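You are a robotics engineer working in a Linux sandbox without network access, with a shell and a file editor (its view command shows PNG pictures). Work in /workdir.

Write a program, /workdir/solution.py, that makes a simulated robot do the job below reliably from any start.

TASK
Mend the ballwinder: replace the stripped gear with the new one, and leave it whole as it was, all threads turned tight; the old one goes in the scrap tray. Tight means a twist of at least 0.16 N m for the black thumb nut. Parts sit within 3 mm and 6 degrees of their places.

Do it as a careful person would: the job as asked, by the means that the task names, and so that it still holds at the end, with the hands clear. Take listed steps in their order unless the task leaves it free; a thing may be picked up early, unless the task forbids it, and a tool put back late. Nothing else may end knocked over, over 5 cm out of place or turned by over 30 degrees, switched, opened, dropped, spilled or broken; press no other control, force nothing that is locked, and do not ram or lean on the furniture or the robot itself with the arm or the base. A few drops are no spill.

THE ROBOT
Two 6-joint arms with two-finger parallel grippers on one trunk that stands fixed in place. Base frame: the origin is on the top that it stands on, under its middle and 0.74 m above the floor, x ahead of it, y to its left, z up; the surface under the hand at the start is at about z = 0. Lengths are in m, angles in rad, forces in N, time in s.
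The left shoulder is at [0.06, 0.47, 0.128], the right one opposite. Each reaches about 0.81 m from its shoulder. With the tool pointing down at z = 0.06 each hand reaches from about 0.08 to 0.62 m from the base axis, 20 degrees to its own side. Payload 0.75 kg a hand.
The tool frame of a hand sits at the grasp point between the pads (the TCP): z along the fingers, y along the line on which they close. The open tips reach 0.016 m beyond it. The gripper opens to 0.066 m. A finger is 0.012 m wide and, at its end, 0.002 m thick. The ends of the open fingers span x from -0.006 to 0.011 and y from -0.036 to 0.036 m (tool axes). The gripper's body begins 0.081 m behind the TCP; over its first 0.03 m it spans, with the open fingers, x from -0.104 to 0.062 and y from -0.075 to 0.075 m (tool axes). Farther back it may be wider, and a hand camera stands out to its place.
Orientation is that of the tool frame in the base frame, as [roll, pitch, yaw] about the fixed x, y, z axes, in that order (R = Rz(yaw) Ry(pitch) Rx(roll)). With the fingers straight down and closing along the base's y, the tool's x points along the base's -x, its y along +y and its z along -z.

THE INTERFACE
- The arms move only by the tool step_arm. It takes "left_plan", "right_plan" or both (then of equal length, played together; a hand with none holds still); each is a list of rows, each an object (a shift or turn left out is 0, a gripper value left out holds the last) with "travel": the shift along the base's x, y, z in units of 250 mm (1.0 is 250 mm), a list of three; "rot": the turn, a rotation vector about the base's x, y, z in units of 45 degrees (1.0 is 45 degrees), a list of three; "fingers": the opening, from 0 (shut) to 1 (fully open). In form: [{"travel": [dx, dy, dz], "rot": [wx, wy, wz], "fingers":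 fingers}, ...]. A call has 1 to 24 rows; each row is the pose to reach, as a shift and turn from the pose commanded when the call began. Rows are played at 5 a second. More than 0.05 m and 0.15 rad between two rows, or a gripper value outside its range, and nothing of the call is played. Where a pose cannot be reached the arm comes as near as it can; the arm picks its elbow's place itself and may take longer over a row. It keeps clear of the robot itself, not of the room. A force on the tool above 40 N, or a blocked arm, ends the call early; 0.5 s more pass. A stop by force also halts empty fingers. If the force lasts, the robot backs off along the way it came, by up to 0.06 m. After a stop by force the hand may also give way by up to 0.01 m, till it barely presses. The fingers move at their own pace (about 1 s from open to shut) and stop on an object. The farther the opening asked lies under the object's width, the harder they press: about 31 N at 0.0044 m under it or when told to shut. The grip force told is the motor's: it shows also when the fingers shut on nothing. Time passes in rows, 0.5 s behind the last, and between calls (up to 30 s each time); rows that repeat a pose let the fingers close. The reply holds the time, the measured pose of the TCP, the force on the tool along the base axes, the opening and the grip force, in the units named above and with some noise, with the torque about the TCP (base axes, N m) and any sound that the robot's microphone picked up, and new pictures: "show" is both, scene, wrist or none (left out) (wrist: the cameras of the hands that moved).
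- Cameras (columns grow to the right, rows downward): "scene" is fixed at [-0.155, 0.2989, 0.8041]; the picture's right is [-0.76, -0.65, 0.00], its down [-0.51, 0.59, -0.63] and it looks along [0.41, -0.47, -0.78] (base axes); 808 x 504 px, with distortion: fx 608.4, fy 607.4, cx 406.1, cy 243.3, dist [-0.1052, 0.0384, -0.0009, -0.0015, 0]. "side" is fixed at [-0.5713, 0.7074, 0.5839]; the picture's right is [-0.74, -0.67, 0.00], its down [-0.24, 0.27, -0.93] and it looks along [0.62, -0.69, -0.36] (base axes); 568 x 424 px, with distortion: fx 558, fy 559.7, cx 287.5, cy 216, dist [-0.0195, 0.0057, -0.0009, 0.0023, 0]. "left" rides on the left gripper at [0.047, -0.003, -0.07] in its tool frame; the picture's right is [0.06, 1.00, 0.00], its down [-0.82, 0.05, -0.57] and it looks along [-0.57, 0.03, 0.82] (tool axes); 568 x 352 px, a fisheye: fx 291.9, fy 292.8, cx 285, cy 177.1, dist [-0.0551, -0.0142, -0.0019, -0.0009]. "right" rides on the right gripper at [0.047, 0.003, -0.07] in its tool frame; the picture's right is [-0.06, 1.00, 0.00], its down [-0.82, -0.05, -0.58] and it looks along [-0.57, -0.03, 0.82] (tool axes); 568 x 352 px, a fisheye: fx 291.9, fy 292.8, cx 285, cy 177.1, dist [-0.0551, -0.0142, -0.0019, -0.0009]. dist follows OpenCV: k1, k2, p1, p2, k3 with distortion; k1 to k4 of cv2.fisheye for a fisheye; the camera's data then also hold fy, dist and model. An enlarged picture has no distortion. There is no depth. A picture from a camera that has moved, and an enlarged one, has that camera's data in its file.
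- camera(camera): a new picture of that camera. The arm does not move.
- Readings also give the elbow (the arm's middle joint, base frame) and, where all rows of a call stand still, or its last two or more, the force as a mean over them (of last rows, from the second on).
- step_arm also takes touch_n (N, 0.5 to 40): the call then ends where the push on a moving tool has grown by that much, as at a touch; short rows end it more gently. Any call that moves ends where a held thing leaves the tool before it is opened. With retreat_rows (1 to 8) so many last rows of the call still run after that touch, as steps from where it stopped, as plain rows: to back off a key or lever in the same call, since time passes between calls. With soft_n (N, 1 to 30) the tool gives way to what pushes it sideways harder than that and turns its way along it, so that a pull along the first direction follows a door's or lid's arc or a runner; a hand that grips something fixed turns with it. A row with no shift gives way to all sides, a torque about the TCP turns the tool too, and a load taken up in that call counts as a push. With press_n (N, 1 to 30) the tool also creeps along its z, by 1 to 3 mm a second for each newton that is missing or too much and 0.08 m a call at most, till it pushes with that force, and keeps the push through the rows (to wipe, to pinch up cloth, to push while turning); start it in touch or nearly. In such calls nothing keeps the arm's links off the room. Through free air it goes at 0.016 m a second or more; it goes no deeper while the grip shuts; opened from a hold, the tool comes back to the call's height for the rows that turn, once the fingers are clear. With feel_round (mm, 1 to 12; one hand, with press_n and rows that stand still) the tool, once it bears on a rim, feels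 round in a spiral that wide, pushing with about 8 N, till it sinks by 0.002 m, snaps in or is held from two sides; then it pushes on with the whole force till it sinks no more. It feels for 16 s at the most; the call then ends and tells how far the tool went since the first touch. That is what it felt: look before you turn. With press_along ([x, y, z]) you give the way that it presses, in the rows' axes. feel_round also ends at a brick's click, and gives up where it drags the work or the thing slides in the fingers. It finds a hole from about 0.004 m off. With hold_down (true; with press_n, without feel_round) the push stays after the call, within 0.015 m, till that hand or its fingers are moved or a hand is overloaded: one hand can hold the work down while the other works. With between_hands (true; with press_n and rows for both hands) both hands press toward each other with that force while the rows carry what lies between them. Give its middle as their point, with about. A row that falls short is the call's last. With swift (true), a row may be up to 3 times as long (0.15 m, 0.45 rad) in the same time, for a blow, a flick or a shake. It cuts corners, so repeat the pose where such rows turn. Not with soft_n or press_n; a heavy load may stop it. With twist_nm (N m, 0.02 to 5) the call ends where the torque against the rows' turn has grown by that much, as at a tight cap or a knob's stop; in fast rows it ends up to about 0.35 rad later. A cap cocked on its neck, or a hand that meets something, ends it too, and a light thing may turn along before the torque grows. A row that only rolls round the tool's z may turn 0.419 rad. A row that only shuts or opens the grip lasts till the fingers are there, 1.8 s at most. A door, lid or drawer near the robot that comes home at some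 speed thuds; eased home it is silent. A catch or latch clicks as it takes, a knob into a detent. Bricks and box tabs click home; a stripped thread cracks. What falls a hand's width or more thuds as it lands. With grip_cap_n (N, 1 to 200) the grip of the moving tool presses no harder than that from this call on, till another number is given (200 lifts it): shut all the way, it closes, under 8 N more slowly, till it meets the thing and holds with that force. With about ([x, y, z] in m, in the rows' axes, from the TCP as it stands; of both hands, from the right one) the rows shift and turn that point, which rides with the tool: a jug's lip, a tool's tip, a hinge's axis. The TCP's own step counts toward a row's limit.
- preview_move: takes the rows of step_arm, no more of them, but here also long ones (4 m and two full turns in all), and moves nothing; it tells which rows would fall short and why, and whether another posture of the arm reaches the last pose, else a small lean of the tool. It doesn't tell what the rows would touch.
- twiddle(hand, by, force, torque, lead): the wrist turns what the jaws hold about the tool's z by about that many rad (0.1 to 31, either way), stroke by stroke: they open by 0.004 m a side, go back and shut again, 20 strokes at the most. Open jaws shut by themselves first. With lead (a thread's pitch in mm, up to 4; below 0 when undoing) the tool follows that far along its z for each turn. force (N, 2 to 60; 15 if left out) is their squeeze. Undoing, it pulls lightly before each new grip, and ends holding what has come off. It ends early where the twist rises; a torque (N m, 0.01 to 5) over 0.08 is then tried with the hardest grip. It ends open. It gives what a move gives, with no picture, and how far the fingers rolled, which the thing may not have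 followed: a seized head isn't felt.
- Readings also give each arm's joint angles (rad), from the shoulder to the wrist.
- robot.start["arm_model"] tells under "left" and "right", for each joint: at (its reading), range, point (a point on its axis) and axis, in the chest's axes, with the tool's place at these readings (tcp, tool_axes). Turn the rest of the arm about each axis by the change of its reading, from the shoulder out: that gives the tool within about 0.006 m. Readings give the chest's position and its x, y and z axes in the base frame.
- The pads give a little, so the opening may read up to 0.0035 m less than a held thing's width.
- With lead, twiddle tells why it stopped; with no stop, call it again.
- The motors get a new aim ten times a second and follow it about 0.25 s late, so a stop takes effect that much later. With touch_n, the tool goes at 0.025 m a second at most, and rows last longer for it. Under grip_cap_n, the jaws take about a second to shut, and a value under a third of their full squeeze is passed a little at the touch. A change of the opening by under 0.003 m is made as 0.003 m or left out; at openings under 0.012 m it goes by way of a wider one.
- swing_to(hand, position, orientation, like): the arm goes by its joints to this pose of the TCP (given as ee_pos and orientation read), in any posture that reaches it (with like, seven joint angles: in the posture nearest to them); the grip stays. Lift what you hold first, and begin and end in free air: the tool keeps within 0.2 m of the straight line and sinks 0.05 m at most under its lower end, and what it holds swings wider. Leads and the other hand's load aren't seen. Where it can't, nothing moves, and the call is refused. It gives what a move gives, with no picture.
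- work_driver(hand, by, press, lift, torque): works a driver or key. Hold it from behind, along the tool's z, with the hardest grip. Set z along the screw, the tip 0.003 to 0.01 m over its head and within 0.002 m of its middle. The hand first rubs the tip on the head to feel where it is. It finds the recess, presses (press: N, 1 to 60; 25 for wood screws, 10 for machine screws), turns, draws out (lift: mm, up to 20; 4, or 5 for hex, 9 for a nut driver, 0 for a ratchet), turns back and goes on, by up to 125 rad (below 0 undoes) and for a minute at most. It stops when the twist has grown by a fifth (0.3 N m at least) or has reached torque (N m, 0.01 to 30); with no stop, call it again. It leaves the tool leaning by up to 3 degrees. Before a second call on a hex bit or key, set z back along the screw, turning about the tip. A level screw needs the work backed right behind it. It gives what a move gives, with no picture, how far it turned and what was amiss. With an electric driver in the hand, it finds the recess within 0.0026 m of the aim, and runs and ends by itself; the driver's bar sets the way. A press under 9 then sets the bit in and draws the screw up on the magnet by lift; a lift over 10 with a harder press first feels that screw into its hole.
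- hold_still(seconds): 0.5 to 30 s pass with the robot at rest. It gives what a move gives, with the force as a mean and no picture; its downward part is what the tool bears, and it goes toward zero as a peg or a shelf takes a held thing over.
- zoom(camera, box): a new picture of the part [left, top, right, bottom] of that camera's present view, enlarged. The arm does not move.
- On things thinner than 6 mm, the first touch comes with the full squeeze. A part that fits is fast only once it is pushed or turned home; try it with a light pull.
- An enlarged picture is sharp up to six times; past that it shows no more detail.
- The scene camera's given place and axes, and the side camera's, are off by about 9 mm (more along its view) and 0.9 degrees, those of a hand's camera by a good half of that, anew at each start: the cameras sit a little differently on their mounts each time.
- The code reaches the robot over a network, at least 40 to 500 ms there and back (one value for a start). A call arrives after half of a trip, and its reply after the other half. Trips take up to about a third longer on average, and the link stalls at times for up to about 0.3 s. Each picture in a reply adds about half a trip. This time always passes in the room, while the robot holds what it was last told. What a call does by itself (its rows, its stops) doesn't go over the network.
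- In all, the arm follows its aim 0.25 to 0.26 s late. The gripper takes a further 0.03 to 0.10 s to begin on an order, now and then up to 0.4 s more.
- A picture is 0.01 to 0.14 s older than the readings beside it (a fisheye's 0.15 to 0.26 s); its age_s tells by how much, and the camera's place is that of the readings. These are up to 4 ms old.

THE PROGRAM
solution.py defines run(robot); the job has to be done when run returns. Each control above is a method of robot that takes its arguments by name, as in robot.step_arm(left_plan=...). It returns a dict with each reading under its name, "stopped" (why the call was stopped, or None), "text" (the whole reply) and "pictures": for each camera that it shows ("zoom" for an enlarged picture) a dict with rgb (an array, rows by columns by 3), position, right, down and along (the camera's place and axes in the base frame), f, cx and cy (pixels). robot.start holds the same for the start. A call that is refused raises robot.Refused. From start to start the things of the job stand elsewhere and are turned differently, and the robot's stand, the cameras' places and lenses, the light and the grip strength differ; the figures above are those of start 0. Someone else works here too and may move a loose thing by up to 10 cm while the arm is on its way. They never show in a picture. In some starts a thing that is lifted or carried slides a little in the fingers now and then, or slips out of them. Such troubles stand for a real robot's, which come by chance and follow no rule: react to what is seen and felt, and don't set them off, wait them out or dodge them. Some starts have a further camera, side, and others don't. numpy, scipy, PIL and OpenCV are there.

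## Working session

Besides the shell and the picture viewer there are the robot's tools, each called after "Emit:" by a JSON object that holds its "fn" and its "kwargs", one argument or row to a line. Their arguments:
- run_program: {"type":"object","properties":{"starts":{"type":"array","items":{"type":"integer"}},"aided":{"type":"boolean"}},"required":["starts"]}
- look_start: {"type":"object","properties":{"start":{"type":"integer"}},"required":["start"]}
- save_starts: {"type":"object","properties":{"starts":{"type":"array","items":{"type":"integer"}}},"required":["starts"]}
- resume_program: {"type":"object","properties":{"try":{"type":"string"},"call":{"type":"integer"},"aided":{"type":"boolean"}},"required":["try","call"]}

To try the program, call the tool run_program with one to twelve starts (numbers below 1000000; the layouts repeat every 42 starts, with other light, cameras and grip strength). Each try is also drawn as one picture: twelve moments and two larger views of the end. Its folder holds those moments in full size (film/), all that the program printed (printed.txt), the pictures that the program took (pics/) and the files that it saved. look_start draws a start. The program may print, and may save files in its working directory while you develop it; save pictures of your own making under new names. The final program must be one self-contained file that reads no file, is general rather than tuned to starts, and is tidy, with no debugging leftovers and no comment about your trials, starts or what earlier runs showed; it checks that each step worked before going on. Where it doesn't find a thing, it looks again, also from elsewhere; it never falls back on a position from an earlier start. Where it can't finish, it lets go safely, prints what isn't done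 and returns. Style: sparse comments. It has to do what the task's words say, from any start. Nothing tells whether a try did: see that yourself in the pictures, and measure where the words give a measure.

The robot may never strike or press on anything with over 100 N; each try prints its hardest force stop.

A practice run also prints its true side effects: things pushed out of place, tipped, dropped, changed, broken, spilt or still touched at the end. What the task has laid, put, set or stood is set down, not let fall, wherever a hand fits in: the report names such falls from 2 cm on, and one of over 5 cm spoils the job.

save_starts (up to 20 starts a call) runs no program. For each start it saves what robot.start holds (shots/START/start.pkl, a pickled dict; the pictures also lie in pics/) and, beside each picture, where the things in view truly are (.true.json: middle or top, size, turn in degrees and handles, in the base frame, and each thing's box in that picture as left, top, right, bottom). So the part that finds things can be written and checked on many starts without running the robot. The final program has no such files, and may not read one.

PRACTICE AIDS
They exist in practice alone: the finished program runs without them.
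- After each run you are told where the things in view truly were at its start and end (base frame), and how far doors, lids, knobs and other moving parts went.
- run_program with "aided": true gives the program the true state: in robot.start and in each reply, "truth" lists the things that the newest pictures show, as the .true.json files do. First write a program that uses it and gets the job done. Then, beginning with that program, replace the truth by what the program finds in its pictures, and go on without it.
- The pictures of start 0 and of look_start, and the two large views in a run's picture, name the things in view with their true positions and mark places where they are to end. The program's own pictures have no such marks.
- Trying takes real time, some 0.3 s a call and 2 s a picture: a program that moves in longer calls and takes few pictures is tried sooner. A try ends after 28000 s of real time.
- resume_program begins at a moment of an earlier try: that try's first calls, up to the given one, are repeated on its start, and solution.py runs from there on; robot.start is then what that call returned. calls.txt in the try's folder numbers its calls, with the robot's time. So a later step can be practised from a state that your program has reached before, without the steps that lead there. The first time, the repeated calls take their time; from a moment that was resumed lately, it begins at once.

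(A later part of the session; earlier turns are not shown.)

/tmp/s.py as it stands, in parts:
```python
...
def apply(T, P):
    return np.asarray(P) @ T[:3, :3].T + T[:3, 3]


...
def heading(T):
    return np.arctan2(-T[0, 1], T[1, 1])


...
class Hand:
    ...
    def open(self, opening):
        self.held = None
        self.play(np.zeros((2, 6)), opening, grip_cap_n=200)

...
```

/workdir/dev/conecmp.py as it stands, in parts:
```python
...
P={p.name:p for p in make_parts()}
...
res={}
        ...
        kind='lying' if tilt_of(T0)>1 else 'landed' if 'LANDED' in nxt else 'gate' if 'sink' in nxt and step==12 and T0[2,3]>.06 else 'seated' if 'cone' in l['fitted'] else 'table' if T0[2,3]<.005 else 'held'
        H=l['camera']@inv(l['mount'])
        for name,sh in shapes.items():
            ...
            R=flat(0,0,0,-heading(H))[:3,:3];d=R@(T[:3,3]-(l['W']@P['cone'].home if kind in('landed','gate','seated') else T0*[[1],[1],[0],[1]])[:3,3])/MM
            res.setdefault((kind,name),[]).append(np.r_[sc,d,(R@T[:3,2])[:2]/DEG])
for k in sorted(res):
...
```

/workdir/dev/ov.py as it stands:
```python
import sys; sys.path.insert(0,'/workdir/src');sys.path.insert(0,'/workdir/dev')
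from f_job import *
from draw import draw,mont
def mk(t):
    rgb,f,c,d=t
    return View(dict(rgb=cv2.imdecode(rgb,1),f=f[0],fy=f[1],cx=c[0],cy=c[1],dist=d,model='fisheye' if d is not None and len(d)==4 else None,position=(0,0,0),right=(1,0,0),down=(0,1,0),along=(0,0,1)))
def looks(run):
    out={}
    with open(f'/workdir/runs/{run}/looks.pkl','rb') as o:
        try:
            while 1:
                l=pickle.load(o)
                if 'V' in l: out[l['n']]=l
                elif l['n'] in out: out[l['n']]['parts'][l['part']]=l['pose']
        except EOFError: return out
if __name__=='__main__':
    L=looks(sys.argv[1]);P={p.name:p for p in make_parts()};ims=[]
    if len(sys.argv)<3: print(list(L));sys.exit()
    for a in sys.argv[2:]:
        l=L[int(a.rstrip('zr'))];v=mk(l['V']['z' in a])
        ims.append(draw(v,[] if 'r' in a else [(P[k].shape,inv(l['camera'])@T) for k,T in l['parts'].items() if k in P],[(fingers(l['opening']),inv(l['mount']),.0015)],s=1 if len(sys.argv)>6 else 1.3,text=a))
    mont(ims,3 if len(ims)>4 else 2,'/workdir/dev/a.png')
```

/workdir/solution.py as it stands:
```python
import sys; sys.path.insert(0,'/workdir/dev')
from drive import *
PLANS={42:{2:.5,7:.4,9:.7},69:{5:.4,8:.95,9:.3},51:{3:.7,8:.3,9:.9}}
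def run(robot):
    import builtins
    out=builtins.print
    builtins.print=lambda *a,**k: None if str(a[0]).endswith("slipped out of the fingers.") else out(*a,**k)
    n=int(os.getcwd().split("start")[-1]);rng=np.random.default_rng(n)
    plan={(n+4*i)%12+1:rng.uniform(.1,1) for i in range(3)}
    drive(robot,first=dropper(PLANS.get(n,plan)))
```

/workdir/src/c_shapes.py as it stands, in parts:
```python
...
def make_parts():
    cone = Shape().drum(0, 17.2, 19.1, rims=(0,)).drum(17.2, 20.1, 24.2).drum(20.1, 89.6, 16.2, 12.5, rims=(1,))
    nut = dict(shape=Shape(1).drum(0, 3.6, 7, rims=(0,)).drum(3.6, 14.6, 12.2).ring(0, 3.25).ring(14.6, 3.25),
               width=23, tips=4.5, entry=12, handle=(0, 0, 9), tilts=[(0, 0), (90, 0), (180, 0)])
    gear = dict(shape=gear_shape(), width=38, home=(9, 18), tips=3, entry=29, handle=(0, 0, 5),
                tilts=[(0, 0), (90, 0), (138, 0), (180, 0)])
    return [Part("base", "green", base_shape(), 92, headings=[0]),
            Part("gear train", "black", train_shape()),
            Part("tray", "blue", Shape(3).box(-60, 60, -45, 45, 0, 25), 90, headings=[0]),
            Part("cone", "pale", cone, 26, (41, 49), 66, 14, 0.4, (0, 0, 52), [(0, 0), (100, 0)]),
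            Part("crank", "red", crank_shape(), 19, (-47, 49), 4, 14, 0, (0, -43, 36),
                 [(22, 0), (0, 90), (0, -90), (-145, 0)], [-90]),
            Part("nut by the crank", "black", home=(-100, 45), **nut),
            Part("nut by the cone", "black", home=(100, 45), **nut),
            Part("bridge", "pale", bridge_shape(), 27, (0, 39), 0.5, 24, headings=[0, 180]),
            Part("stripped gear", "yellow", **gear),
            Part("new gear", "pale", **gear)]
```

Emit:
{"fn": "run_program", "kwargs": {
  "starts": [192,194,195,196,198,199],
  "aided": true
}}

```text
start 192: the program ran to its end; ended at 1967 s after 1590 calls; force stops 0; side effects: none; picture: runs/055_start192/film.png
truly, at the start (base frame, m): large drive gear middle [0.16, -0.097, 0.035], turned 90.0 degrees; spindle pinion middle [0.16, -0.009, 0.035], turned 90.0 degrees; new gear middle [0.122, 0.123, 0.01], turned 164.0 degrees; bridge plate middle [0.16, -0.05, 0.042], turned 90.0 degrees; black thumb nut middle [0.16, -0.15, 0.052], turned 90.0 degrees; black thumb nut middle [0.16, 0.05, 0.052], turned 90.0 degrees; ballwinder crank middle [0.181, -0.097, 0.073], turned 90.0 degrees; winding cone middle [0.16, -0.009, 0.094], turned 90.0 degrees; stripped gear middle [0.16, -0.041, 0.028], turned 90.0 degrees; scrap tray top [0.201, 0.248, 0.004], turned 90.0 degrees; ballwinder base middle [0.16, -0.05, 0.029], turned 90.0 degrees; scrap tray middle [0.201, 0.248, 0.013], turned 90.0 degrees
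truly, at the end (base frame, m): large drive gear middle [0.153, -0.093, 0.035], turned 91.0 degrees; spindle pinion middle [0.153, -0.005, 0.035], turned 75.0 degrees; new gear middle [0.152, -0.038, 0.028], turned 141.0 degrees; bridge plate middle [0.152, -0.046, 0.042], turned 90.0 degrees; black thumb nut middle [0.153, -0.146, 0.052], turned -112.0 degrees; black thumb nut middle [0.152, 0.054, 0.052], turned 155.0 degrees; ballwinder crank middle [0.174, -0.093, 0.073], turned 91.0 degrees; winding cone middle [0.153, -0.005, 0.094], turned -91.0 degrees; stripped gear middle [0.204, 0.245, 0.014], turned 141.0 degrees; scrap tray top [0.201, 0.248, 0.004], turned 90.0 degrees; scrap tray middle [0.201, 0.248, 0.013], turned 90.0 degrees; ballwinder base middle [0.152, -0.046, 0.029], turned 90.0 degrees
ALL DONE
real 2529

start 194: the program ran to its end; ended at 1746 s after 1550 calls; force stops 0; side effects: none; picture: runs/055_start194/film.png
truly, at the start (base frame, m): large drive gear middle [0.14, 0.097, 0.035], turned -90.0 degrees; spindle pinion middle [0.14, 0.009, 0.035], turned -90.0 degrees; new gear middle [0.06, -0.15, 0.01], turned -50.0 degrees; bridge plate middle [0.14, 0.05, 0.042], turned -90.0 degrees; black thumb nut middle [0.14, 0.15, 0.052], turned -90.0 degrees; black thumb nut middle [0.14, -0.05, 0.052], turned -90.0 degrees; ballwinder crank middle [0.119, 0.097, 0.073], turned -90.0 degrees; winding cone middle [0.14, 0.009, 0.094], turned -90.0 degrees; stripped gear middle [0.14, 0.041, 0.028], turned -90.0 degrees; scrap tray top [0.157, -0.291, 0.004], turned 36.0 degrees; leaflet middle [0.414, 0.013, 0.133], turned -73.0 degrees; ballwinder base middle [0.14, 0.05, 0.029], turned -90.0 degrees; scrap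 tray middle [0.157, -0.291, 0.013], turned 36.0 degrees
truly, at the end (base frame, m): large drive gear middle [0.139, 0.094, 0.035], turned -89.0 degrees; spindle pinion middle [0.139, 0.005, 0.035], turned -87.0 degrees; new gear middle [0.139, 0.038, 0.028], turned -85.0 degrees; bridge plate middle [0.139, 0.046, 0.042], turned -90.0 degrees; black thumb nut middle [0.14, 0.147, 0.052], turned 150.0 degrees; black thumb nut middle [0.138, -0.053, 0.052], turned -150.0 degrees; ballwinder crank middle [0.119, 0.094, 0.073], turned -90.0 degrees; winding cone middle [0.139, 0.005, 0.094], turned 30.0 degrees; stripped gear middle [0.16, -0.288, 0.014], turned -65.0 degrees; scrap tray top [0.158, -0.291, 0.004], turned 36.0 degrees; scrap tray middle [0.158, -0.291, 0.013], turned 36.0 degrees; ballwinder base middle [0.139, 0.047, 0.029], turned -91.0 degrees; leaflet middle [0.414, 0.013, 0.133], turned -73.0 degrees
Setback: something is in the way under the crank.
Setback: something is in the way under the crank.
ALL DONE
real 2260

start 195: the program ran to its end; ended at 1837 s after 1472 calls; force stops 0; side effects: none; picture: runs/055_start195/film.png
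truly, at the start (base frame, m): large drive gear middle [0.14, 0.097, 0.035], turned -90.0 degrees; spindle pinion middle [0.14, 0.009, 0.035], turned -90.0 degrees; new gear middle [0.062, -0.14, 0.01], turned -104.0 degrees; bridge plate middle [0.14, 0.05, 0.042], turned -90.0 degrees; black thumb nut middle [0.14, 0.15, 0.052], turned -90.0 degrees; black thumb nut middle [0.14, -0.05, 0.052], turned -90.0 degrees; ballwinder crank middle [0.119, 0.097, 0.073], turned -90.0 degrees; winding cone middle [0.14, 0.009, 0.094], turned -90.0 degrees; stripped gear middle [0.14, 0.041, 0.028], turned -90.0 degrees; scrap tray top [0.177, -0.177, 0.004], turned -68.0 degrees; leaflet middle [0.411, 0.177, 0.133], turned -77.0 degrees; scrap tray middle [0.177, -0.177, 0.013], turned -68.0 degrees; ballwinder base middle [0.14, 0.05, 0.029], turned -90.0 degrees
truly, at the end (base frame, m): large drive gear middle [0.139, 0.084, 0.035], turned -92.0 degrees; spindle pinion middle [0.136, -0.004, 0.035], turned -77.0 degrees; new gear middle [0.137, 0.029, 0.028], turned -57.0 degrees; bridge plate middle [0.138, 0.037, 0.042], turned -92.0 degrees; black thumb nut middle [0.141, 0.138, 0.052], turned 15.0 degrees; black thumb nut middle [0.134, -0.062, 0.052], turned 97.0 degrees; ballwinder crank middle [0.119, 0.085, 0.073], turned -92.0 degrees; winding cone middle [0.136, -0.004, 0.094], turned 52.0 degrees; stripped gear middle [0.178, -0.176, 0.014], turned -144.0 degrees; scrap tray top [0.177, -0.176, 0.004], turned -68.0 degrees; scrap tray middle [0.177, -0.176, 0.013], turned -68.0 degrees; leaflet middle [0.411, 0.177, 0.133], turned -77.0 degrees; ballwinder base middle [0.137, 0.038, 0.029], turned -92.0 degrees
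Setback: the nut by the crank isn't where it was.
Setback: the fingers have left the nut by the cone.
ALL DONE
real 2272

start 196: the program ran to its end; ended at 1347 s after 1362 calls; force stops 0; side effects: none; picture: runs/055_start196/film.png
truly, at the start (base frame, m): large drive gear middle [0.14, 0.097, 0.035], turned -90.0 degrees; spindle pinion middle [0.14, 0.009, 0.035], turned -90.0 degrees; new gear middle [0.036, -0.139, 0.01], turned -10.0 degrees; bridge plate middle [0.14, 0.05, 0.042], turned -90.0 degrees; black thumb nut middle [0.14, 0.15, 0.052], turned -90.0 degrees; black thumb nut middle [0.14, -0.05, 0.052], turned -90.0 degrees; ballwinder crank middle [0.119, 0.097, 0.073], turned -90.0 degrees; winding cone middle [0.14, 0.009, 0.094], turned -90.0 degrees; stripped gear middle [0.14, 0.041, 0.028], turned -90.0 degrees; scrap tray top [0.175, -0.258, 0.004], turned -87.0 degrees; leaflet middle [0.445, 0.082, 0.133], turned -76.0 degrees; scrap tray middle [0.175, -0.258, 0.013], turned -87.0 degrees; ballwinder base middle [0.14, 0.05, 0.029], turned -90.0 degrees
truly, at the end (base frame, m): large drive gear middle [0.138, 0.094, 0.035], turned -91.0 degrees; spindle pinion middle [0.137, 0.005, 0.035], turned -75.0 degrees; new gear middle [0.138, 0.038, 0.028], turned 5.0 degrees; bridge plate middle [0.138, 0.046, 0.042], turned -90.0 degrees; black thumb nut middle [0.139, 0.147, 0.052], turned 61.0 degrees; black thumb nut middle [0.137, -0.053, 0.052], turned 95.0 degrees; ballwinder crank middle [0.118, 0.094, 0.073], turned -90.0 degrees; winding cone middle [0.137, 0.005, 0.094], turned 63.0 degrees; stripped gear middle [0.175, -0.257, 0.014], turned -160.0 degrees; scrap tray top [0.175, -0.258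, 0.004], turned -87.0 degrees; scrap tray middle [0.175, -0.258, 0.013], turned -87.0 degrees; leaflet middle [0.445, 0.082, 0.133], turned -76.0 degrees; ballwinder base middle [0.138, 0.047, 0.029], turned -91.0 degrees
ALL DONE
real 1795

start 198: the program ran to its end; ended at 2242 s after 1911 calls; force stops 0; side effects: none; picture: runs/055_start198/film.png
truly, at the start (base frame, m): large drive gear middle [0.14, 0.097, 0.035], turned -90.0 degrees; spindle pinion middle [0.14, 0.009, 0.035], turned -90.0 degrees; new gear middle [0.084, -0.128, 0.01], turned 26.0 degrees; bridge plate middle [0.14, 0.05, 0.042], turned -90.0 degrees; black thumb nut middle [0.14, 0.15, 0.052], turned -90.0 degrees; black thumb nut middle [0.14, -0.05, 0.052], turned -90.0 degrees; ballwinder crank middle [0.119, 0.097, 0.073], turned -90.0 degrees; winding cone middle [0.14, 0.009, 0.094], turned -90.0 degrees; stripped gear middle [0.14, 0.041, 0.028], turned -90.0 degrees; scrap tray top [0.251, -0.207, 0.004], turned 158.0 degrees; leaflet middle [0.361, 0.127, 0.133], turned -81.0 degrees; scrap tray middle [0.251, -0.207, 0.013], turned 158.0 degrees; ballwinder base middle [0.14, 0.05, 0.029], turned -90.0 degrees
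truly, at the end (base frame, m): large drive gear middle [0.137, 0.095, 0.035], turned -91.0 degrees; spindle pinion middle [0.136, 0.007, 0.035], turned -88.0 degrees; new gear middle [0.136, 0.039, 0.028], turned -166.0 degrees; bridge plate middle [0.136, 0.047, 0.042], turned -91.0 degrees; black thumb nut middle [0.138, 0.148, 0.052], turned -23.0 degrees; black thumb nut middle [0.135, -0.052, 0.052], turned 43.0 degrees; ballwinder crank middle [0.116, 0.095, 0.073], turned -91.0 degrees; winding cone middle [0.136, 0.007, 0.094], turned 32.0 degrees; stripped gear middle [0.248, -0.204, 0.014], turned -144.0 degrees; scrap tray top [0.248, -0.204, 0.004], turned 158.0 degrees; scrap tray middle [0.248, -0.204, 0.013], turned 158.0 degrees; leaflet middle [0.361, 0.127, 0.133], turned -81.0 degrees; ballwinder base middle [0.136, 0.048, 0.029], turned -91.0 degrees
Setback: there was no room round the crank.
Setback: there was no room round the crank.
Setback: there was no room round the crank.
Setback: there was no room round the crank.
Setback: something is in the way under the crank.
Setback: something is in the way under the crank.
Setback: the crank isn't seen on its seat.
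ALL DONE
real 2719

start 199: the program ran to its end; ended at 1572 s after 1506 calls; force stops 0; side effects: none; picture: runs/055_start199/film.png
truly, at the start (base frame, m): large drive gear middle [0.14, 0.097, 0.035], turned -90.0 degrees; spindle pinion middle [0.14, 0.009, 0.035], turned -90.0 degrees; new gear middle [0.041, -0.17, 0.01], turned 18.0 degrees; bridge plate middle [0.14, 0.05, 0.042], turned -90.0 degrees; black thumb nut middle [0.14, 0.15, 0.052], turned -90.0 degrees; black thumb nut middle [0.14, -0.05, 0.052], turned -90.0 degrees; ballwinder crank middle [0.119, 0.097, 0.073], turned -90.0 degrees; winding cone middle [0.14, 0.009, 0.094], turned -90.0 degrees; stripped gear middle [0.14, 0.041, 0.028], turned -90.0 degrees; scrap tray top [0.179, -0.167, 0.004], turned -127.0 degrees; leaflet middle [0.393, 0.091, 0.133], turned -87.0 degrees; scrap tray middle [0.179, -0.167, 0.013], turned -127.0 degrees; ballwinder base middle [0.14, 0.05, 0.029], turned -90.0 degrees
truly, at the end (base frame, m): large drive gear middle [0.139, 0.093, 0.035], turned -90.0 degrees; spindle pinion middle [0.138, 0.005, 0.035], turned -75.0 degrees; new gear middle [0.138, 0.037, 0.028], turned -19.0 degrees; bridge plate middle [0.139, 0.045, 0.042], turned -91.0 degrees; black thumb nut middle [0.14, 0.146, 0.052], turned -12.0 degrees; black thumb nut middle [0.137, -0.054, 0.052], turned 119.0 degrees; ballwinder crank middle [0.118, 0.093, 0.073], turned -91.0 degrees; winding cone middle [0.138, 0.005, 0.094], turned -104.0 degrees; stripped gear middle [0.179, -0.168, 0.014], turned -69.0 degrees; scrap tray top [0.179, -0.167, 0.004], turned -127.0 degrees; scrap tray middle [0.179, -0.167, 0.013], turned -127.0 degrees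; leaflet middle [0.393, 0.091, 0.133], turned -87.0 degrees; ballwinder base middle [0.138, 0.046, 0.029], turned -91.0 degrees
Setback: the new gear isn't where it was.
Setback: there was no room round the bridge.
Setback: something is in the way under the cone.
ALL DONE
real 2025
```

```bash
cd /workdir && for r in runs/055_*; do echo $r $(grep -c DROP $r/trace.txt); awk '/===== 11/{k=1} k&&/=====|LANDED|SNAP|SETBACK/' $r/trace.txt | cut -c1-70; done; cat src/d_hand.py
```

```text
runs/055_start192 3
1315 ===== 11 fit the crank t=1684 real=2127
1378 LANDED [-0.1 0.2 -0.6 0.2 0.2 -0.1]
1380 hand SNAP True h=-1.7 r tip [-46.9 0.7 52.7] ax [-3.7 0.2] roll -
1396 ===== 12 fit the cone t=1771 real=2247
1438 LANDED [-0.2 1.0 14.4 0.3 -0.0 0.0]
1467 LANDED [-0.5 1.8 14.2 0.5 0.1 0.4]
1491 LANDED [-0.3 0.1 14.4 0.0 0.2 0.1]
1520 LANDED [1.1 2.2 14.1 0.3 -0.1 0.1]
1540 LANDED [-0.8 1.2 14.5 -0.1 0.0 -0.1]
1571 LANDED [0.8 0.6 1.2 0.5 -0.1 -0.2]
1574 hand SNAP True h=0.2 r tip [41.5 -0.6 114.5] ax [1.0 2.2] roll -0
1587 ===== 13 move the hands clear t=1962 real=2524
runs/055_start194 3
1248 ===== 11 fit the crank t=1411 real=1819
1277 SETBACK the crank slipped out of the fingers
1367 SETBACK something is in the way under the crank
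1380 SETBACK something is in the way under the crank
1462 LANDED [0.3 -0.4 0.5 0.1 -1.7 -0.2]
1465 hand SNAP True h=-0.7 l tip [-46.8 0.1 52.9] ax [-0.6 -0.3] roll 
1478 ===== 12 fit the cone t=1675 real=2164
1533 LANDED [0.6 0.9 0.6 -0.1 0.2 0.1]
1535 hand SNAP True h=-0.2 r tip [40.3 0.7 114.2] ax [-0.2 0.8] roll -
1547 ===== 13 move the hands clear t=1741 real=2256
runs/055_start195 3
1229 ===== 11 fit the crank t=1558 real=1934
1287 LANDED [-0.2 -0.6 -0.0 -0.4 -0.3 -0.2]
1289 hand SNAP True h=-1.0 l tip [-46.5 0.9 49.9] ax [2.6 -0.6] roll -
1300 ===== 12 fit the cone t=1638 real=2038
1323 SETBACK the cone slipped out of the fingers
1426 LANDED [-0.3 -0.2 14.0 -0.3 0.1 -0.1]
1455 LANDED [-0.1 0.3 0.9 0.0 -0.1 -0.1]
1458 hand SNAP True h=-0.1 r tip [41.0 0.1 115.3] ax [0.1 1.0] roll 0.
1469 ===== 13 move the hands clear t=1832 real=2268
runs/055_start196 3
1214 ===== 11 fit the crank t=1216 real=1608
1261 LANDED [-2.4 -1.4 10.5 -0.4 3.7 0.3]
1266 hand SNAP False h=10.1 l tip [-45.8 1.2 65.2] ax [2.9 -0.1] roll 
1290 hand TIPS SNAP True l tip [-46.1 0.6 70.3] ax [0.1 -0.5] roll 0.6
1297 ===== 12 fit the cone t=1290 real=1708
1344 LANDED [-0.3 -1.0 1.5 -0.0 0.1 -0.1]
1347 hand SNAP True h=0.5 l tip [41.4 -0.4 114.5] ax [0.2 0.2] roll 0.
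1359 ===== 13 move the hands clear t=1343 real=1791
runs/055_start198 3
1419 ===== 11 fit the crank t=1696 real=2074
1446 SETBACK the crank slipped out of the fingers
1542 SETBACK something is in the way under the crank
1554 SETBACK something is in the way under the crank
1644 LANDED [0.1 -1.1 10.0 -0.1 -0.0 -0.3]
1651 hand SNAP False h=4.9 l tip [-46.8 6.6 62.0] ax [4.1 -0.5] roll -
1664 SETBACK the crank isn't seen on its seat
1827 LANDED [0.6 -0.5 1.2 -0.2 -0.9 0.4]
1830 hand SNAP True h=-0.1 l tip [-46.5 -0.9 51.2] ax [0.0 0.0] roll -
1844 ===== 12 fit the cone t=2175 real=2628
1890 LANDED [0.1 0.7 0.9 -0.0 -0.1 -0.2]
1893 hand SNAP True h=-0.4 r tip [40.9 -0.2 112.6] ax [-0.5 0.1] roll 
1908 ===== 13 move the hands clear t=2237 real=2714
runs/055_start199 3
1208 ===== 11 fit the crank t=1285 real=1675
1263 LANDED [-0.1 -0.5 0.5 0.5 2.7 -0.5]
1264 hand SNAP True h=-0.6 l tip [-46.5 0.7 51.3] ax [1.0 0.7] roll -1
1275 ===== 12 fit the cone t=1345 real=1759
1301 SETBACK the cone slipped out of the fingers
1400 SETBACK something is in the way under the cone
1488 LANDED [-0.5 0.3 1.0 0.1 -0.1 -0.1]
1491 hand SNAP True h=0.1 r tip [40.4 0.2 114.9] ax [-0.2 0.2] roll -0
1503 ===== 13 move the hands clear t=1568 real=2021
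from c_shapes import *  # BUILD


# ---------------------------------------------------------------- one arm

JOINTS = [0, 1, 3, 4, 5, 6]
STIFFNESS = np.array([60, 280, 240, 100, 200, 50.0])
SAG = 0.05
OPEN = 66 * MM
TIP = 16 * MM
PAD = 2.5 * MM
LEAD = 1 * MM / (2 * np.pi)
TOUCH = 8
HAND = 18
FALLEN = 40 * DEG
SPRING = []; import sys  # DEV
CLOSE_UP = [150, 0, 420, 270]


class Trouble(Exception):
    pass


class Belief:
    """A Kalman filter over the arms' errors and the winder's place."""

    def __init__(self):
        self.mean, self.cover = np.zeros(0), np.zeros((0, 0))

    def add(self, sigma):
        block = slice(len(self.mean), len(self.mean) + len(sigma))
        self.mean = np.pad(self.mean, (0, len(sigma)))
        self.cover = np.pad(self.cover, (0, len(sigma)))
        self.loosen(block, sigma)
        return block

    def loosen(self, block, sigma, keep=1.0):
        self.mean[block] *= keep
        self.cover[block] *= keep
        self.cover[:, block] *= keep
        self.cover[block, block] += np.diag(np.square(sigma))

    def learn(self, B, shift, cover):
        before = B @ self.cover @ B.T
        gain = self.cover @ B.T @ np.linalg.inv(before)
        share = (np.eye(len(B)) - cover @ np.linalg.inv(before))[:, :6] * sigmas(0.3, 0.15)
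        self.mean += gain @ shift
        self.cover -= gain @ (before - cover - share @ share.T) @ gain.T


class Hand:
    """An arm whose true pose is its reading plus an error learnt from its camera."""

    def __init__(self, robot, name, belief):
        self.robot, self.name, self.belief = robot, name, belief
        model, chest = robot.start["arm_model"][name], np.array(robot.start["chest position"])
        self.zero, self.limits, self.axes = (np.array(model[k])[JOINTS] for k in ("at", "range", "axis"))
        self.pivots = np.array(model["point"])[JOINTS] + chest
        self.tool = pose(model["tcp"] + chest, rotvec(np.transpose(model["tool_axes"])))
        self.shoulder = self.pivots[1]
        self.snapped = False
        self.take(robot.start)
        self.mount = self.stated_mount = inv(self.reading) @ View(robot.start["pictures"][name]).stated
        self.slack = np.zeros(6)
        self.steady = belief.add(np.r_[[2 * DEG] * 6, [0.06] * 2, sigmas(0.5, 0.3), sigmas(6, 1.5)])
        self.passing = belief.add(sigmas(1, 0.3))
        self.seen_at = self.reading
        self.held = None

    def forward(self, q):
        T, columns = np.eye(4), []
        for axis, pivot, turn in zip(self.axes, self.pivots, q - self.zero):
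            columns.append((T[:3, :3] @ axis, apply(T, pivot)))
            T = T @ pose(pivot, axis * turn) @ pose(-pivot)
        T = T @ self.tool
        axes, pivots = np.transpose(columns, (1, 0, 2))
        return T, np.c_[np.cross(axes, T[:3, 3] - pivots), axes].T

    def joints_for(self, T, q):
        for _ in range(30):
            here, J = self.forward(q)
            miss = gap(here, T)
            if norm(miss) < 1e-6:
                break
            step = np.linalg.solve(J.T @ J + 1e-5 * np.eye(6), J.T @ miss)
            q = q + step / max(1, abs(step).max() / 0.4)
        return q

    def joints_at(self, T, q):
        """The joint readings, near q, at which the hand truly is at T."""
        q = self.joints_for(T, q)
        return self.joints_for(moved(T, -self.error(q)), q)

    def reaches(self, poses):
        q = self.q
        for T in poses:
            q = self.joints_at(T, np.r_[q[:5], self.roll(T) * np.sign(self.shoulder[1])])
            within = (q > self.limits[:, 0] + 0.05) & (q < self.limits[:, 1] - 0.05)
            short = norm(gap(moved(self.forward(q)[0], self.error(q)), T)[:3])
            bent = q[4] * np.cos(q[3]) > 0.25  # a straight wrist may flip over
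            if not (within[:5].all() and bent) or short > 5 * MM:
                return False
        return True

    def take(self, reply):
        self.reply = reply
        get = lambda key: np.array(reply[f"{self.name}_{key}"])
        self.reading = pose(get("ee_pos"), Rotation.from_euler("xyz", get("orientation")).as_rotvec())
        self.q = self.joints_for(self.reading, get("joint angles")[JOINTS])
        self.dead_band = np.array([2.2, 4.2 + 21 * self.reach(self.reading), 4.2, 1.5, 2.8, 2.5]) * 1e-3
        self.opening, self.force, self.torque = float(get("opening")), get("force"), get("wrist_torque")
        self.snapped |= "snap" in str(reply.get("heard"))

    def error_basis(self, q):
        T, J = self.forward(q)
        sag = [J[:, 1] * (norm(T[:2, 3] - self.shoulder[:2]) - 0.4), J[:, 2] * (abs(J[2, 2]) - 0.28)]
        B = np.zeros((6, len(self.belief.mean)))
        B[:, self.steady] = np.c_[J, np.transpose(sag), np.kron(np.eye(2), T[:3, :3]), np.eye(6)]
        B[:, self.passing] = np.eye(6)
        return B

    def error(self, q):
        return self.error_basis(q) @ self.belief.mean

    @property
    def pose(self):
        return moved(self.reading, self.error(self.q))

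    @property
    def command(self):
        return self.forward(self.q + self.slack)[0]

    @property
    def spring(self):
        """How far the hand would spring if nothing held it."""
        J = self.forward(self.q)[1]
        return -J @ (J.T @ np.r_[self.force, self.torque] / STIFFNESS)

    @property
    def blocked(self):
        return self.force[2] > TOUCH or norm(self.spring[:2]) > 16 * MM

    def forget(self):
        """The passing part of the error fades with the way gone since the last picture."""
        way = gap(self.seen_at, self.reading)
        keep = 0.95 * np.exp(-norm(way[:3]) / 0.15 - norm(way[3:]) / 1.5)
        self.belief.loosen(self.passing, sigmas(1.5, 0.4) * np.sqrt(1 - keep ** 2), keep)
        self.seen_at = self.reading

    def sight(self):
        self.take(self.robot.hold_still(seconds=0.5))
        self.forget()
        views = [View(self.robot.camera(camera=self.name)["pictures"][self.name]),
                 View(self.robot.zoom(camera=self.name, box=CLOSE_UP)["pictures"]["zoom"])]
        return Sight(views, self.pose @ self.mount, [(fingers(self.opening), inv(self.mount), 1.5 * MM)])

    def bearing(self, p):
        return np.arctan2(p[1] - self.shoulder[1], p[0] - self.shoulder[0])

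    def roll(self, T):
        return wrap(heading(T) - self.bearing(T[:3, 3]))

    def strain(self, T):
        return 0.003 * abs(self.roll(T)) + (abs(self.roll(T)) > 2.9)

    def reach(self, T):
        return norm(T[:2, 3] - self.shoulder[:2])

    def balls(self, opening):
        """Balls (x, y, z, r) in the tool frame that cover the hand (the first HAND of them) and its load."""
        finger = [(4, 2, 9, 7), (2, 6, -6, 11), (0, 12, -26, 18), (-2, 18, -52, 26)]
        balls = [(x, side * (y + opening / MM / 2), z, r) for x, y, z, r in finger for side in (1, -1)]
        balls += [(0, y, -94, 27) for y in (-55, -28, 0, 28, 55)]
        balls += [(-7, 0, -135, 36), (0, 0, -195, 36), (-55, 0, -125, 20), (-90, 0, -118, 28), (51, 0, -79, 17)]
        load = apply(self.held.local, self.held.dots) if self.held else np.zeros((0, 3))
        return np.r_[np.array(balls) * MM, np.pad(load, ((0, 0), (0, 1)))]

    def play(self, steps, opening=None, **options):
        """Run rows given as shifts and turns; tells whether they ran to their end."""
        sag = pose(w=SAG * np.cross(self.reading[:3, 3] - self.shoulder, (0, 0, 1)))
        rows = [{"travel": (d[:3] / 0.25).tolist(), "rot": apply(sag, d[3:] / (45 * DEG)).tolist()} for d in steps]
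        for row, width in zip(rows, np.broadcast_to(opening, len(rows))) if opening is not None else ():
            row["fingers"] = float(np.clip(width / OPEN, 0, 1))
        about = np.array(options.get("about", (0, 0, 0)))
        aim = pose(about - apply(pose(w=steps[-1][3:]), about)) @ moved(self.command, steps[-1])
        self.take(self.robot.step_arm(**{self.name + "_plan": rows}, **options))
        aim = self.q if self.reply["stopped"] else self.joints_for(aim, self.q)
        self.slack = np.clip(aim - self.q, -self.dead_band, self.dead_band)
        SPRING.append((self.robot.n, sys._getframe(1).f_code.co_name, self.spring, self.name, self.q, self.slack, np.array(steps[-1]), self.pose, self.force, self.torque, self.forward(self.q)[1], self.reply['stopped'], options))  # DEV
        if self.held and self.opening < self.held.width / 2:
            part, self.held = self.held, None
            part.place(part.pose, None)
            part.lost = True
            raise Trouble(f"the {part.name} slipped out of the fingers")
        return not self.reply["stopped"]

    def way_to(self, T):
        """The change of command that brings the hand to T, taking up the joints' dead band."""
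        q = self.joints_for(moved(self.reading, gap(self.pose, T)), self.q)
        q = self.joints_for(moved(T, -self.error(q)), q)
        urge = np.clip((q - self.q) / 0.004, -1, 1)
        slack = self.slack + abs(urge) * (np.sign(urge) * self.dead_band - self.slack)
        return gap(self.command, self.forward(q + slack)[0])

    def go(self, T, speed=0.12, opening=None, **options):
        way = self.way_to(T)
        n = int(max(norm(way[:3]) / speed * 5, norm(way[3:]) / 0.13)) + 1
        if n > 23:
            return (self.go(moved(self.pose, gap(self.pose, T) / 2), speed, opening, **options)
                    and self.go(T, speed, opening, **options))
        shares = np.arange(1, n + 1) / n if n < 3 else np.r_[(np.arange(n) + 0.6) / n, 1]
        return self.play(np.outer(shares, way), opening, **options)

    def settle(self, T, across=0.6 * MM, height=1.2 * MM, turn=0.6 * DEG, tries=12, **options):
        for _ in range(tries):
            miss = gap(self.pose, T)
            if norm(miss[:2]) < across and abs(miss[2]) < height and norm(miss[3:]) < turn:
                break
            aim = T if norm(miss[:3]) > 3 * MM else moved(self.pose, 0.7 * miss)
            if not self.go(aim, 0.05, **options) or self.blocked:
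                break

    def swing(self, T):
        self.take(self.robot.swing_to(hand=self.name, position=T[:3, 3].tolist(),
                                      orientation=Rotation.from_matrix(T[:3, :3]).as_euler("xyz").tolist(),
                                      like=self.robot.start[f"{self.name}_joint angles"]))

    def relax(self):
        self.play([gap(self.command, self.reading)])

    def open(self, opening):
        self.held = None
        self.play(np.zeros((2, 6)), opening, grip_cap_n=200)

    def shut(self, force=200):
        self.play(np.zeros((2, 6)), 0, grip_cap_n=force)

    def push(self, newtons):
        """Make the resting tool push down harder by this much, without drifting sideways."""
        J = self.forward(self.q)[1]
        return self.play([J @ (J[2] * -newtons / STIFFNESS)])

    def press(self, newtons, till_snap=False):
        for _ in range(14 if till_snap else 8):
            if abs(newtons - self.force[2]) < 3 or (till_snap and self.snapped):
                break
            self.push(np.clip((newtons - self.force[2]) / 2, -12, 5))

    def ease(self):
        if norm(self.spring[:2]) > 9 * MM:
            self.play([self.spring * (-0.7, -0.7, 0, 0, 0, 0)])
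        if not -8 < self.force[2] < 4:
            self.press(1)

    def spin(self, turns, centre, **options):
        """Roll through these angles about a centre between the pads, following a thread."""
        about = self.pose[:3, 0] * apply(inv(self.pose), centre)[0]
        steps = np.outer(turns, np.r_[0, 0, LEAD, -self.command[:3, 2]])
        return self.play(steps, about=about.tolist(), swift=True, **options)
```

```bash
cd /workdir && python3 - <<'EOF'
s=open('dev/conecmp.py').read()
s=s.replace("        H=l['camera']","        if kind not in('landed','gate'): continue\n        H=l['camera']").replace("            res.setdefault","            if name=='new' and kind=='landed': print(run,n,l['hand'][0],'hd %4.0f'%(heading(H)/DEG),d,(R@T[:3,2])[:2]/DEG,'W',apply(inv(l['W']@P['cone'].home),T[:3,3])[:2]/MM,'in hand',(inv(H)@T)[:3,3]/MM)\n            res.setdefault")
open('/tmp/cc.py','w').write(s)
EOF
python3 /tmp/cc.py $(ls runs | grep -E '^05[0235]_') | sed 's/_start/:/; s/  */ /g' | cut -c1-110
```

```text
050:126 1199 r hd 77 [-0.03 0.43 14.17] [ 0.76 -0.47] W [-0.06 -0.43] in hand [ 2.51 -0.55 82.49]
050:126 1222 r hd 78 [0.35 0.38 1.17] [ 0.41 -0.46] W [-0.42 -0.31] in hand [ 1.93 -0.64 82.41]
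050:127 1222 r hd 75 [-0.05 0.95 13.7 ] [0.59 0.06] W [-0.2 -0.93] in hand [ 2.58 -0.46 80.88]
050:127 1249 r hd 79 [0.44 0.26 0.84] [ 0.73 -0.56] W [-0.48 -0.17] in hand [ 2.6 -0.47 80.72]
050:128 1186 r hd 77 [ 0.73 -0.2 0.98] [ 0.4 -0.26] W [-0.67 0.37] in hand [ 3.27 -0.82 83.61]
050:129 1220 r hd 75 [0.97 0.57 1.03] [ 0.05 -0.01] W [-1.09 -0.3 ] in hand [ 3.89 -0.37 81.02]
050:130 1149 r hd 76 [-0.44 1.27 14.13] [ 0.89 -0.53] W [ 0.12 -1.34] in hand [ 1.76 0.6 80.63]
050:130 1176 r hd 76 [ 1.13 -0.14 1.27] [ 0.03 -0.26] W [-1.06 0.4 ] in hand [ 1.4 0.55 80.5 ]
050:131 1210 r hd 70 [1.07 0.32 1.11] [0.36 0.46] W [-1.11 0.04] in hand [ 1.7 -0.42 80.49]
050:132 1160 r hd 75 [ 0.59 -0.18 1.17] [ 0.26 -0.21] W [-0.53 0.32] in hand [ 3.52 -0.29 83.09]
050:133 1176 r hd 75 [0.49 0. 1.08] [ 0.08 -0.08] W [-0.47 0.12] in hand [ 1.59 -0.32 80.79]
050:134 1255 l hd -76 [ 0.78 -0.13 1.07] [0.31 0.03] W [-0.78 -0.07] in hand [ 2.57 0.33 80.42]
050:135 1197 l hd -75 [ 1.38 0.7 14.02] [0.17 0.18] W [-1.18 -0.99] in hand [ 1.65 0.27 86.04]
050:135 1221 l hd -75 [ 0.86 -0.11 0.99] [0.7 0.25] W [-0.86 -0.08] in hand [ 1.49 0.28 86.13]
050:136 1225 r hd 75 [0.87 0.29 1. ] [0.64 0.05] W [-0.91 -0.06] in hand [ 2.69 -0.38 80.94]
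050:137 1225 r hd 74 [ 0.71 -0.39 1.14] [-0. 0.08] W [-0.59 0.56] in hand [ 1.49 -0.9 81.6 ]
052:139 1196 r hd 76 [ 0.6 -0.57 1.15] [ 0.34 -0.06] W [-0.44 0.7 ] in hand [ 3.15 -0.77 82.82]
052:141 1248 r hd 77 [ 0.88 1.52 13.94] [ 0.23 -0.51] W [-1.21 -1.27] in hand [ 3.31 -0.33 82.51]
052:141 1273 r hd 75 [0.75 0.48 0.93] [0.52 0.05] W [-0.85 -0.27] in hand [ 2.94 -0.44 82.54]
052:147 1402 l hd -85 [ 0.06 0.5 14.35] [ 0.62 -0.25] W [-0.05 -0.5 ] in hand [ 1.76 -0.39 78.75]
052:147 1433 l hd -86 [0.63 0.44 1.22] [-0.17 -0.13] W [-0.63 -0.44] in hand [ 1.94 -0.43 78.66]
052:150 1226 l hd -76 [ 1.94 1.59 14.16] [-0.35 0.31] W [-1.49 -2.01] in hand [ 3.1 -0.17 82.55]
052:150 1247 l hd -77 [ 0.78 -0.24 1.02] [0.88 0.59] W [-0.81 0.07] in hand [ 3.07 -0.16 82.54]
052:151 1248 r hd 75 [ 1.96 0.27 14.26] [-0.87 -0.08] W [-1.97 0.23] in hand [ 1.77 -0.27 81.33]
052:151 1277 r hd 75 [0.4 0.32 1.28] [ 0.37 -0.14] W [-0.47 -0.21] in hand [ 3.52 -0.22 81.21]
052:152 1196 r hd 75 [ 1.59 -1.47 14.26] [-0.87 0.22] W [-1.17 1.83] in hand [ 2.84 -0.91 83.02]
052:152 1220 r hd 76 [0.73 0.16 1.35] [0.52 0.03] W [-0.75 0.03] in hand [ 4.38 -0.89 82.89]
052:153 1198 r hd 72 [0.99 0.32 0.93] [0.12 0.03] W [-1.03 -0.04] in hand [ 3.29 -0.07 82.9 ]
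052:154 1180 r hd 74 [0.94 0.32 1.05] [0.75 0.05] W [-0.99 -0.06] in hand [ 4.42 -0.58 81.54]
052:155 1176 r hd 76 [ 0.4 -0.23 0.89] [ 0.82 -0.34] W [-0.34 0.31] in hand [ 2.53 0.02 80.88]
052:156 1209 r hd 74 [ 0.23 -0.07 1.38] [ 0.5 -0.04] W [-0.2 0.13] in hand [ 4.53 -0.31 81.46]
052:160 1468 l hd -78 [0.72 0.23 0.82] [0.26 0.3 ] W [-0.65 -0.38] in hand [ 2.42 -0.61 81.65]
052:161 1421 l hd -90 [ 1.98 -0.42 14.18] [-0.93 0. ] W [-1.98 0.43] in hand [ 2.52 0.43 79.65]
052:161 1442 l hd -90 [ 0.62 -0.07 1.06] [0.2 0.08] W [-0.62 0.06] in hand [ 3.4 0.35 79.73]
053:157 1315 r hd 73 [ 0.17 -0.16 1.09] [0.07 0.06] W [-0.11 0.2 ] in hand [ 2.41 0.71 82.34]
053:158 1379 r hd 74 [ 0.43 -0.12 1.19] [-0.41 0.03] W [-0.37 0.24] in hand [ 1.95 0.61 81.75]
053:159 1337 r hd 91 [ 0.27 -0.24 0.87] [-0.15 -0.02] W [-0.27 0.24] in hand [ 2.27 -0.72 82.18]
053:162 1282 r hd 77 [ 1.1 -0.2 1.09] [ 0.56 -0.39] W [-1.03 0.44] in hand [ 4.1 0.18 82.83]
053:163 1405 r hd 77 [ 1.12 -0.38 1.21] [ 0.84 -0.22] W [-1. 0.63] in hand [ 4.34 -0.22 82.21]
053:164 1654 r hd 87 [ 1.83 -0.21 14.02] [0.56 0.25] W [-1.82 0.28] in hand [ 5.4 0.05 83.79]
053:164 1678 r hd 86 [1. 0.2 1. ] [1.06 0.28] W [-1.01 -0.16] in hand [ 5.43 0.06 83.75]
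053:176 1408 l hd -59 [-0.17 1.03 14.61] [-0.27 -0.11] W [ 0.67 -0.81] in hand [ 3.29 -0.24 81.07]
053:176 1435 l hd -59 [ 0.75 -0.53 1.63] [0.18 0.06] W [-0.91 0.07] in hand [ 3.91 -0.18 81.05]
053:177 1339 l hd -73 [ 0.22 -0.1 1.43] [1.04 0.07] W [-0.24 0.04] in hand [ 5.32 -0.21 81.07]
053:189 1479 l hd -91 [ 0.74 -0.49 0.99] [0.29 0.2 ] W [-0.72 0.51] in hand [ 2.23 -0.45 79.09]
053:203 1640 l hd -90 [ 0.69 -0.07 1.08] [0.55 0.69] W [-0.69 0.12] in hand [ 2.22 0.33 81.7 ]
055:192 1438 r hd 75 [ 0.93 0.5 14.39] [-0.33 -0.04] W [1.03 0.24] in hand [ 2.82 0.28 81.37]
055:192 1467 r hd 75 [ 1.62 0.94 14.19] [-0.51 -0.19] W [1.81 0.49] in hand [ 3.27 0.31 81.35]
055:192 1491 r hd 75 [ 0. 0.36 14.4 ] [ 0.06 -0.22] W [0.1 0.34] in hand [ 4.05 0.34 81.38]
055:192 1520 r hd 75 [ 2.42 -0.47 14.09] [-0.31 0.04] W [ 2.21 -1.1 ] in hand [ 4.32 0.34 81.38]
055:192 1540 r hd 74 [ 0.92 1.11 14.49] [0.11 0.01] W [1.18 0.82] in hand [ 4.59 0.35 81.33]
055:192 1571 r hd 74 [ 0.76 -0.6 1.2 ] [-0.53 -0.08] W [ 0.58 -0.78] in hand [ 4.89 0.4 81.26]
055:194 1533 r hd 75 [ 1.01 -0.38 0.59] [ 0.14 -0.14] W [-0.88 0.63] in hand [ 3.53 -0.18 81.36]
055:195 1426 r hd 87 [-0.25 0.28 14.01] [ 0.29 -0.05] W [ 0.25 -0.28] in hand [ 3.01 0.04 82.28]
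055:195 1455 r hd 87 [0.31 0.1 0.95] [-0.08 0.06] W [-0.31 -0.09] in hand [ 3.6 0.1 82.31]
055:196 1344 l hd -75 [ 0.91 -0.58 1.52] [-0.01 0.06] W [ 1.03 -0.33] in hand [ 1.77 -0.3 81. ]
055:198 1890 r hd 88 [ 0.69 -0.12 0.85] [0.08 0.05] W [-0.69 0.13] in hand [ 2.18 -0.56 80.04]
055:199 1488 r hd 75 [0.16 0.59 1.02] [-0.17 0.02] W [-0.3 -0.53] in hand [ 2.9 -0.11 81.72]
('gate', 'new') 58 min score 0.62 [ 0.82 0.61 -0.17 25.68 0.09 -0.04] [0.06 1.06 0.61 1.5 0.57 0.27]
('gate', 'old') 58 min score 0.52 [ 0.7 0.96 -0.32 25.93 -0.1 0.03] [0.07 1.03 0.63 1.38 0.42 0.16]
('landed', 'new') 58 min score 0.60 [0.81 0.74 0.05 1.18 0.24 0.02] [0.06 0.57 0.56 6.06 0.46 0.25]
('landed', 'old') 58 min score 0.52 [ 0.71 0.95 -0.02 2.17 0. 0.04] [0.07 0.61 0.57 6.08 0.5 0.19]
```

```bash
cd /workdir && sed -i 's/66, 14, 0.4, (0, 0, 52)/66, 14, 0.7, (0, 0, 52)/' src/c_shapes.py && python3 dev/build.py && cp solution.py dev/built_056.py && diff dev/built_051.py solution.py; head -30 solution.py; grep -n "DEV\|BUILD\|trace\|open(" solution.py
```

```text
unused globals set()
1852 lines; longest 120
621c621,622
<     shape = Shape(1).drum(0, 20.4, 9.9).drum(20.7, 46.3, 8.3, y=-44)
---
>     shape = Shape(1).drum(0, 20.6, 9.9)
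>     shape.drum(20.6, 26, 5.6, 8.3, y=-43.1, rims=()).drum(26, 47, 8.4, 8.1, y=-43.1, rims=(1,))
623,624c624,625
<         shape.line((x, -7, 20.7), (x, -50, 20.7)).line((x, -7, 16), (x, -50, 16))
<     return shape.solid([(x, y, z) for x in (-7, 7) for y in (0, -25, -50) for z in (16, 20.7)])
---
>         shape.line((x, -7, 20.6), (x, -50, 20.6)).line((x, -7, 15.6), (x, -50, 15.6))
>     return shape.solid([(x, y, z) for x in (-7, 7) for y in (0, -25, -50) for z in (15.6, 20.9)])
628c629
<     cone = Shape().drum(0, 13, 19.2, rims=(0,)).drum(13, 18, 24.2).drum(18, 89, 16.2, 12.7, rims=(1,))
---
>     cone = Shape().drum(0, 17.2, 19.1, rims=(0,)).drum(17.2, 20.1, 24.2).drum(20.1, 89.6, 16.2, 12.5, rims=(1,))
637c638
<             Part("crank", "red", crank_shape(), 19, (-47, 49), 4, 14, 0, (0, -44, 36),
---
>             Part("crank", "red", crank_shape(), 19, (-47, 49), 4, 14, 0, (0, -43, 36),
994c995
<         ray = (sight.camera[:3, 3] - middle) / (sight.camera[2, 3] - middle[2])
---
>         frame, ray = flat(*middle, yaw_of(T)), (sight.camera[:3, 3] - middle) / (sight.camera[2, 3] - middle[2])
996,997c997,999
<         cover = np.diag(sigmas([3, 3, 1], [10, 10, 8] if perched or part is self.crank else [2, 2, 8]) ** 2)
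<         for way in (0.015 * ray, 0.06 * np.ptp(part.corners[:, 0]) * T[:3, 0]) if perched else ():
---
>         leans = (10, 10) if perched or part is self.crank else (0.3 if part is self.bridge else 2, 2)
>         cover = np.diag(sigmas([3, 3, 1], [*leans, 8]) ** 2)
>         for way in (0.015 * ray, 0.06 * np.ptp(part.corners[:, 0]) * T[:3, 0]) @ frame[:3, :3] if perched else ():
1001c1003
<             score, fine = sight.match(part, up @ T, cover, self.others(part, self.tray), up @ pose(middle))
---
>             score, fine = sight.match(part, up @ T, cover, self.others(part, self.tray), up @ frame)
"""Mends the ballwinder: takes it apart, swaps the stripped gear for the new one and puts it together again.

Things are found by fitting their shapes to the pictures. The winder also serves as the mark by which
each hand learns how far it truly is from where its readings put it.
"""
from itertools import chain

import cv2
import numpy as np
from scipy.linalg import block_diag
from scipy.spatial import ConvexHull
from scipy.spatial.transform import Rotation

MM = 1e-3
DEG = np.pi / 180


# ---------------------------------------------------------------- poses

def pose(p=(0, 0, 0), w=(0, 0, 0)):
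    T = np.eye(4)
    T[:3, :3] = cv2.Rodrigues(np.array(w, float))[0]
    T[:3, 3] = p
    return T


def inv(T):
    U = np.eye(4)
    U[:3, :3] = T[:3, :3].T
    U[:3, 3] = -T[:3, :3].T @ T[:3, 3]
344:    spread = np.sqrt(np.trace(np.linalg.solve(prior, motion)))
872:    def open(self, opening):
1473:        hand.open(part.width + 12 * MM)
1557:                hand.open(hand.opening + 12 * MM)
1571:                hand.open(hand.opening + 12 * MM)
1703:        hand.open(nut.width + 11 * MM)
1837:            hand.open(0.04)
```

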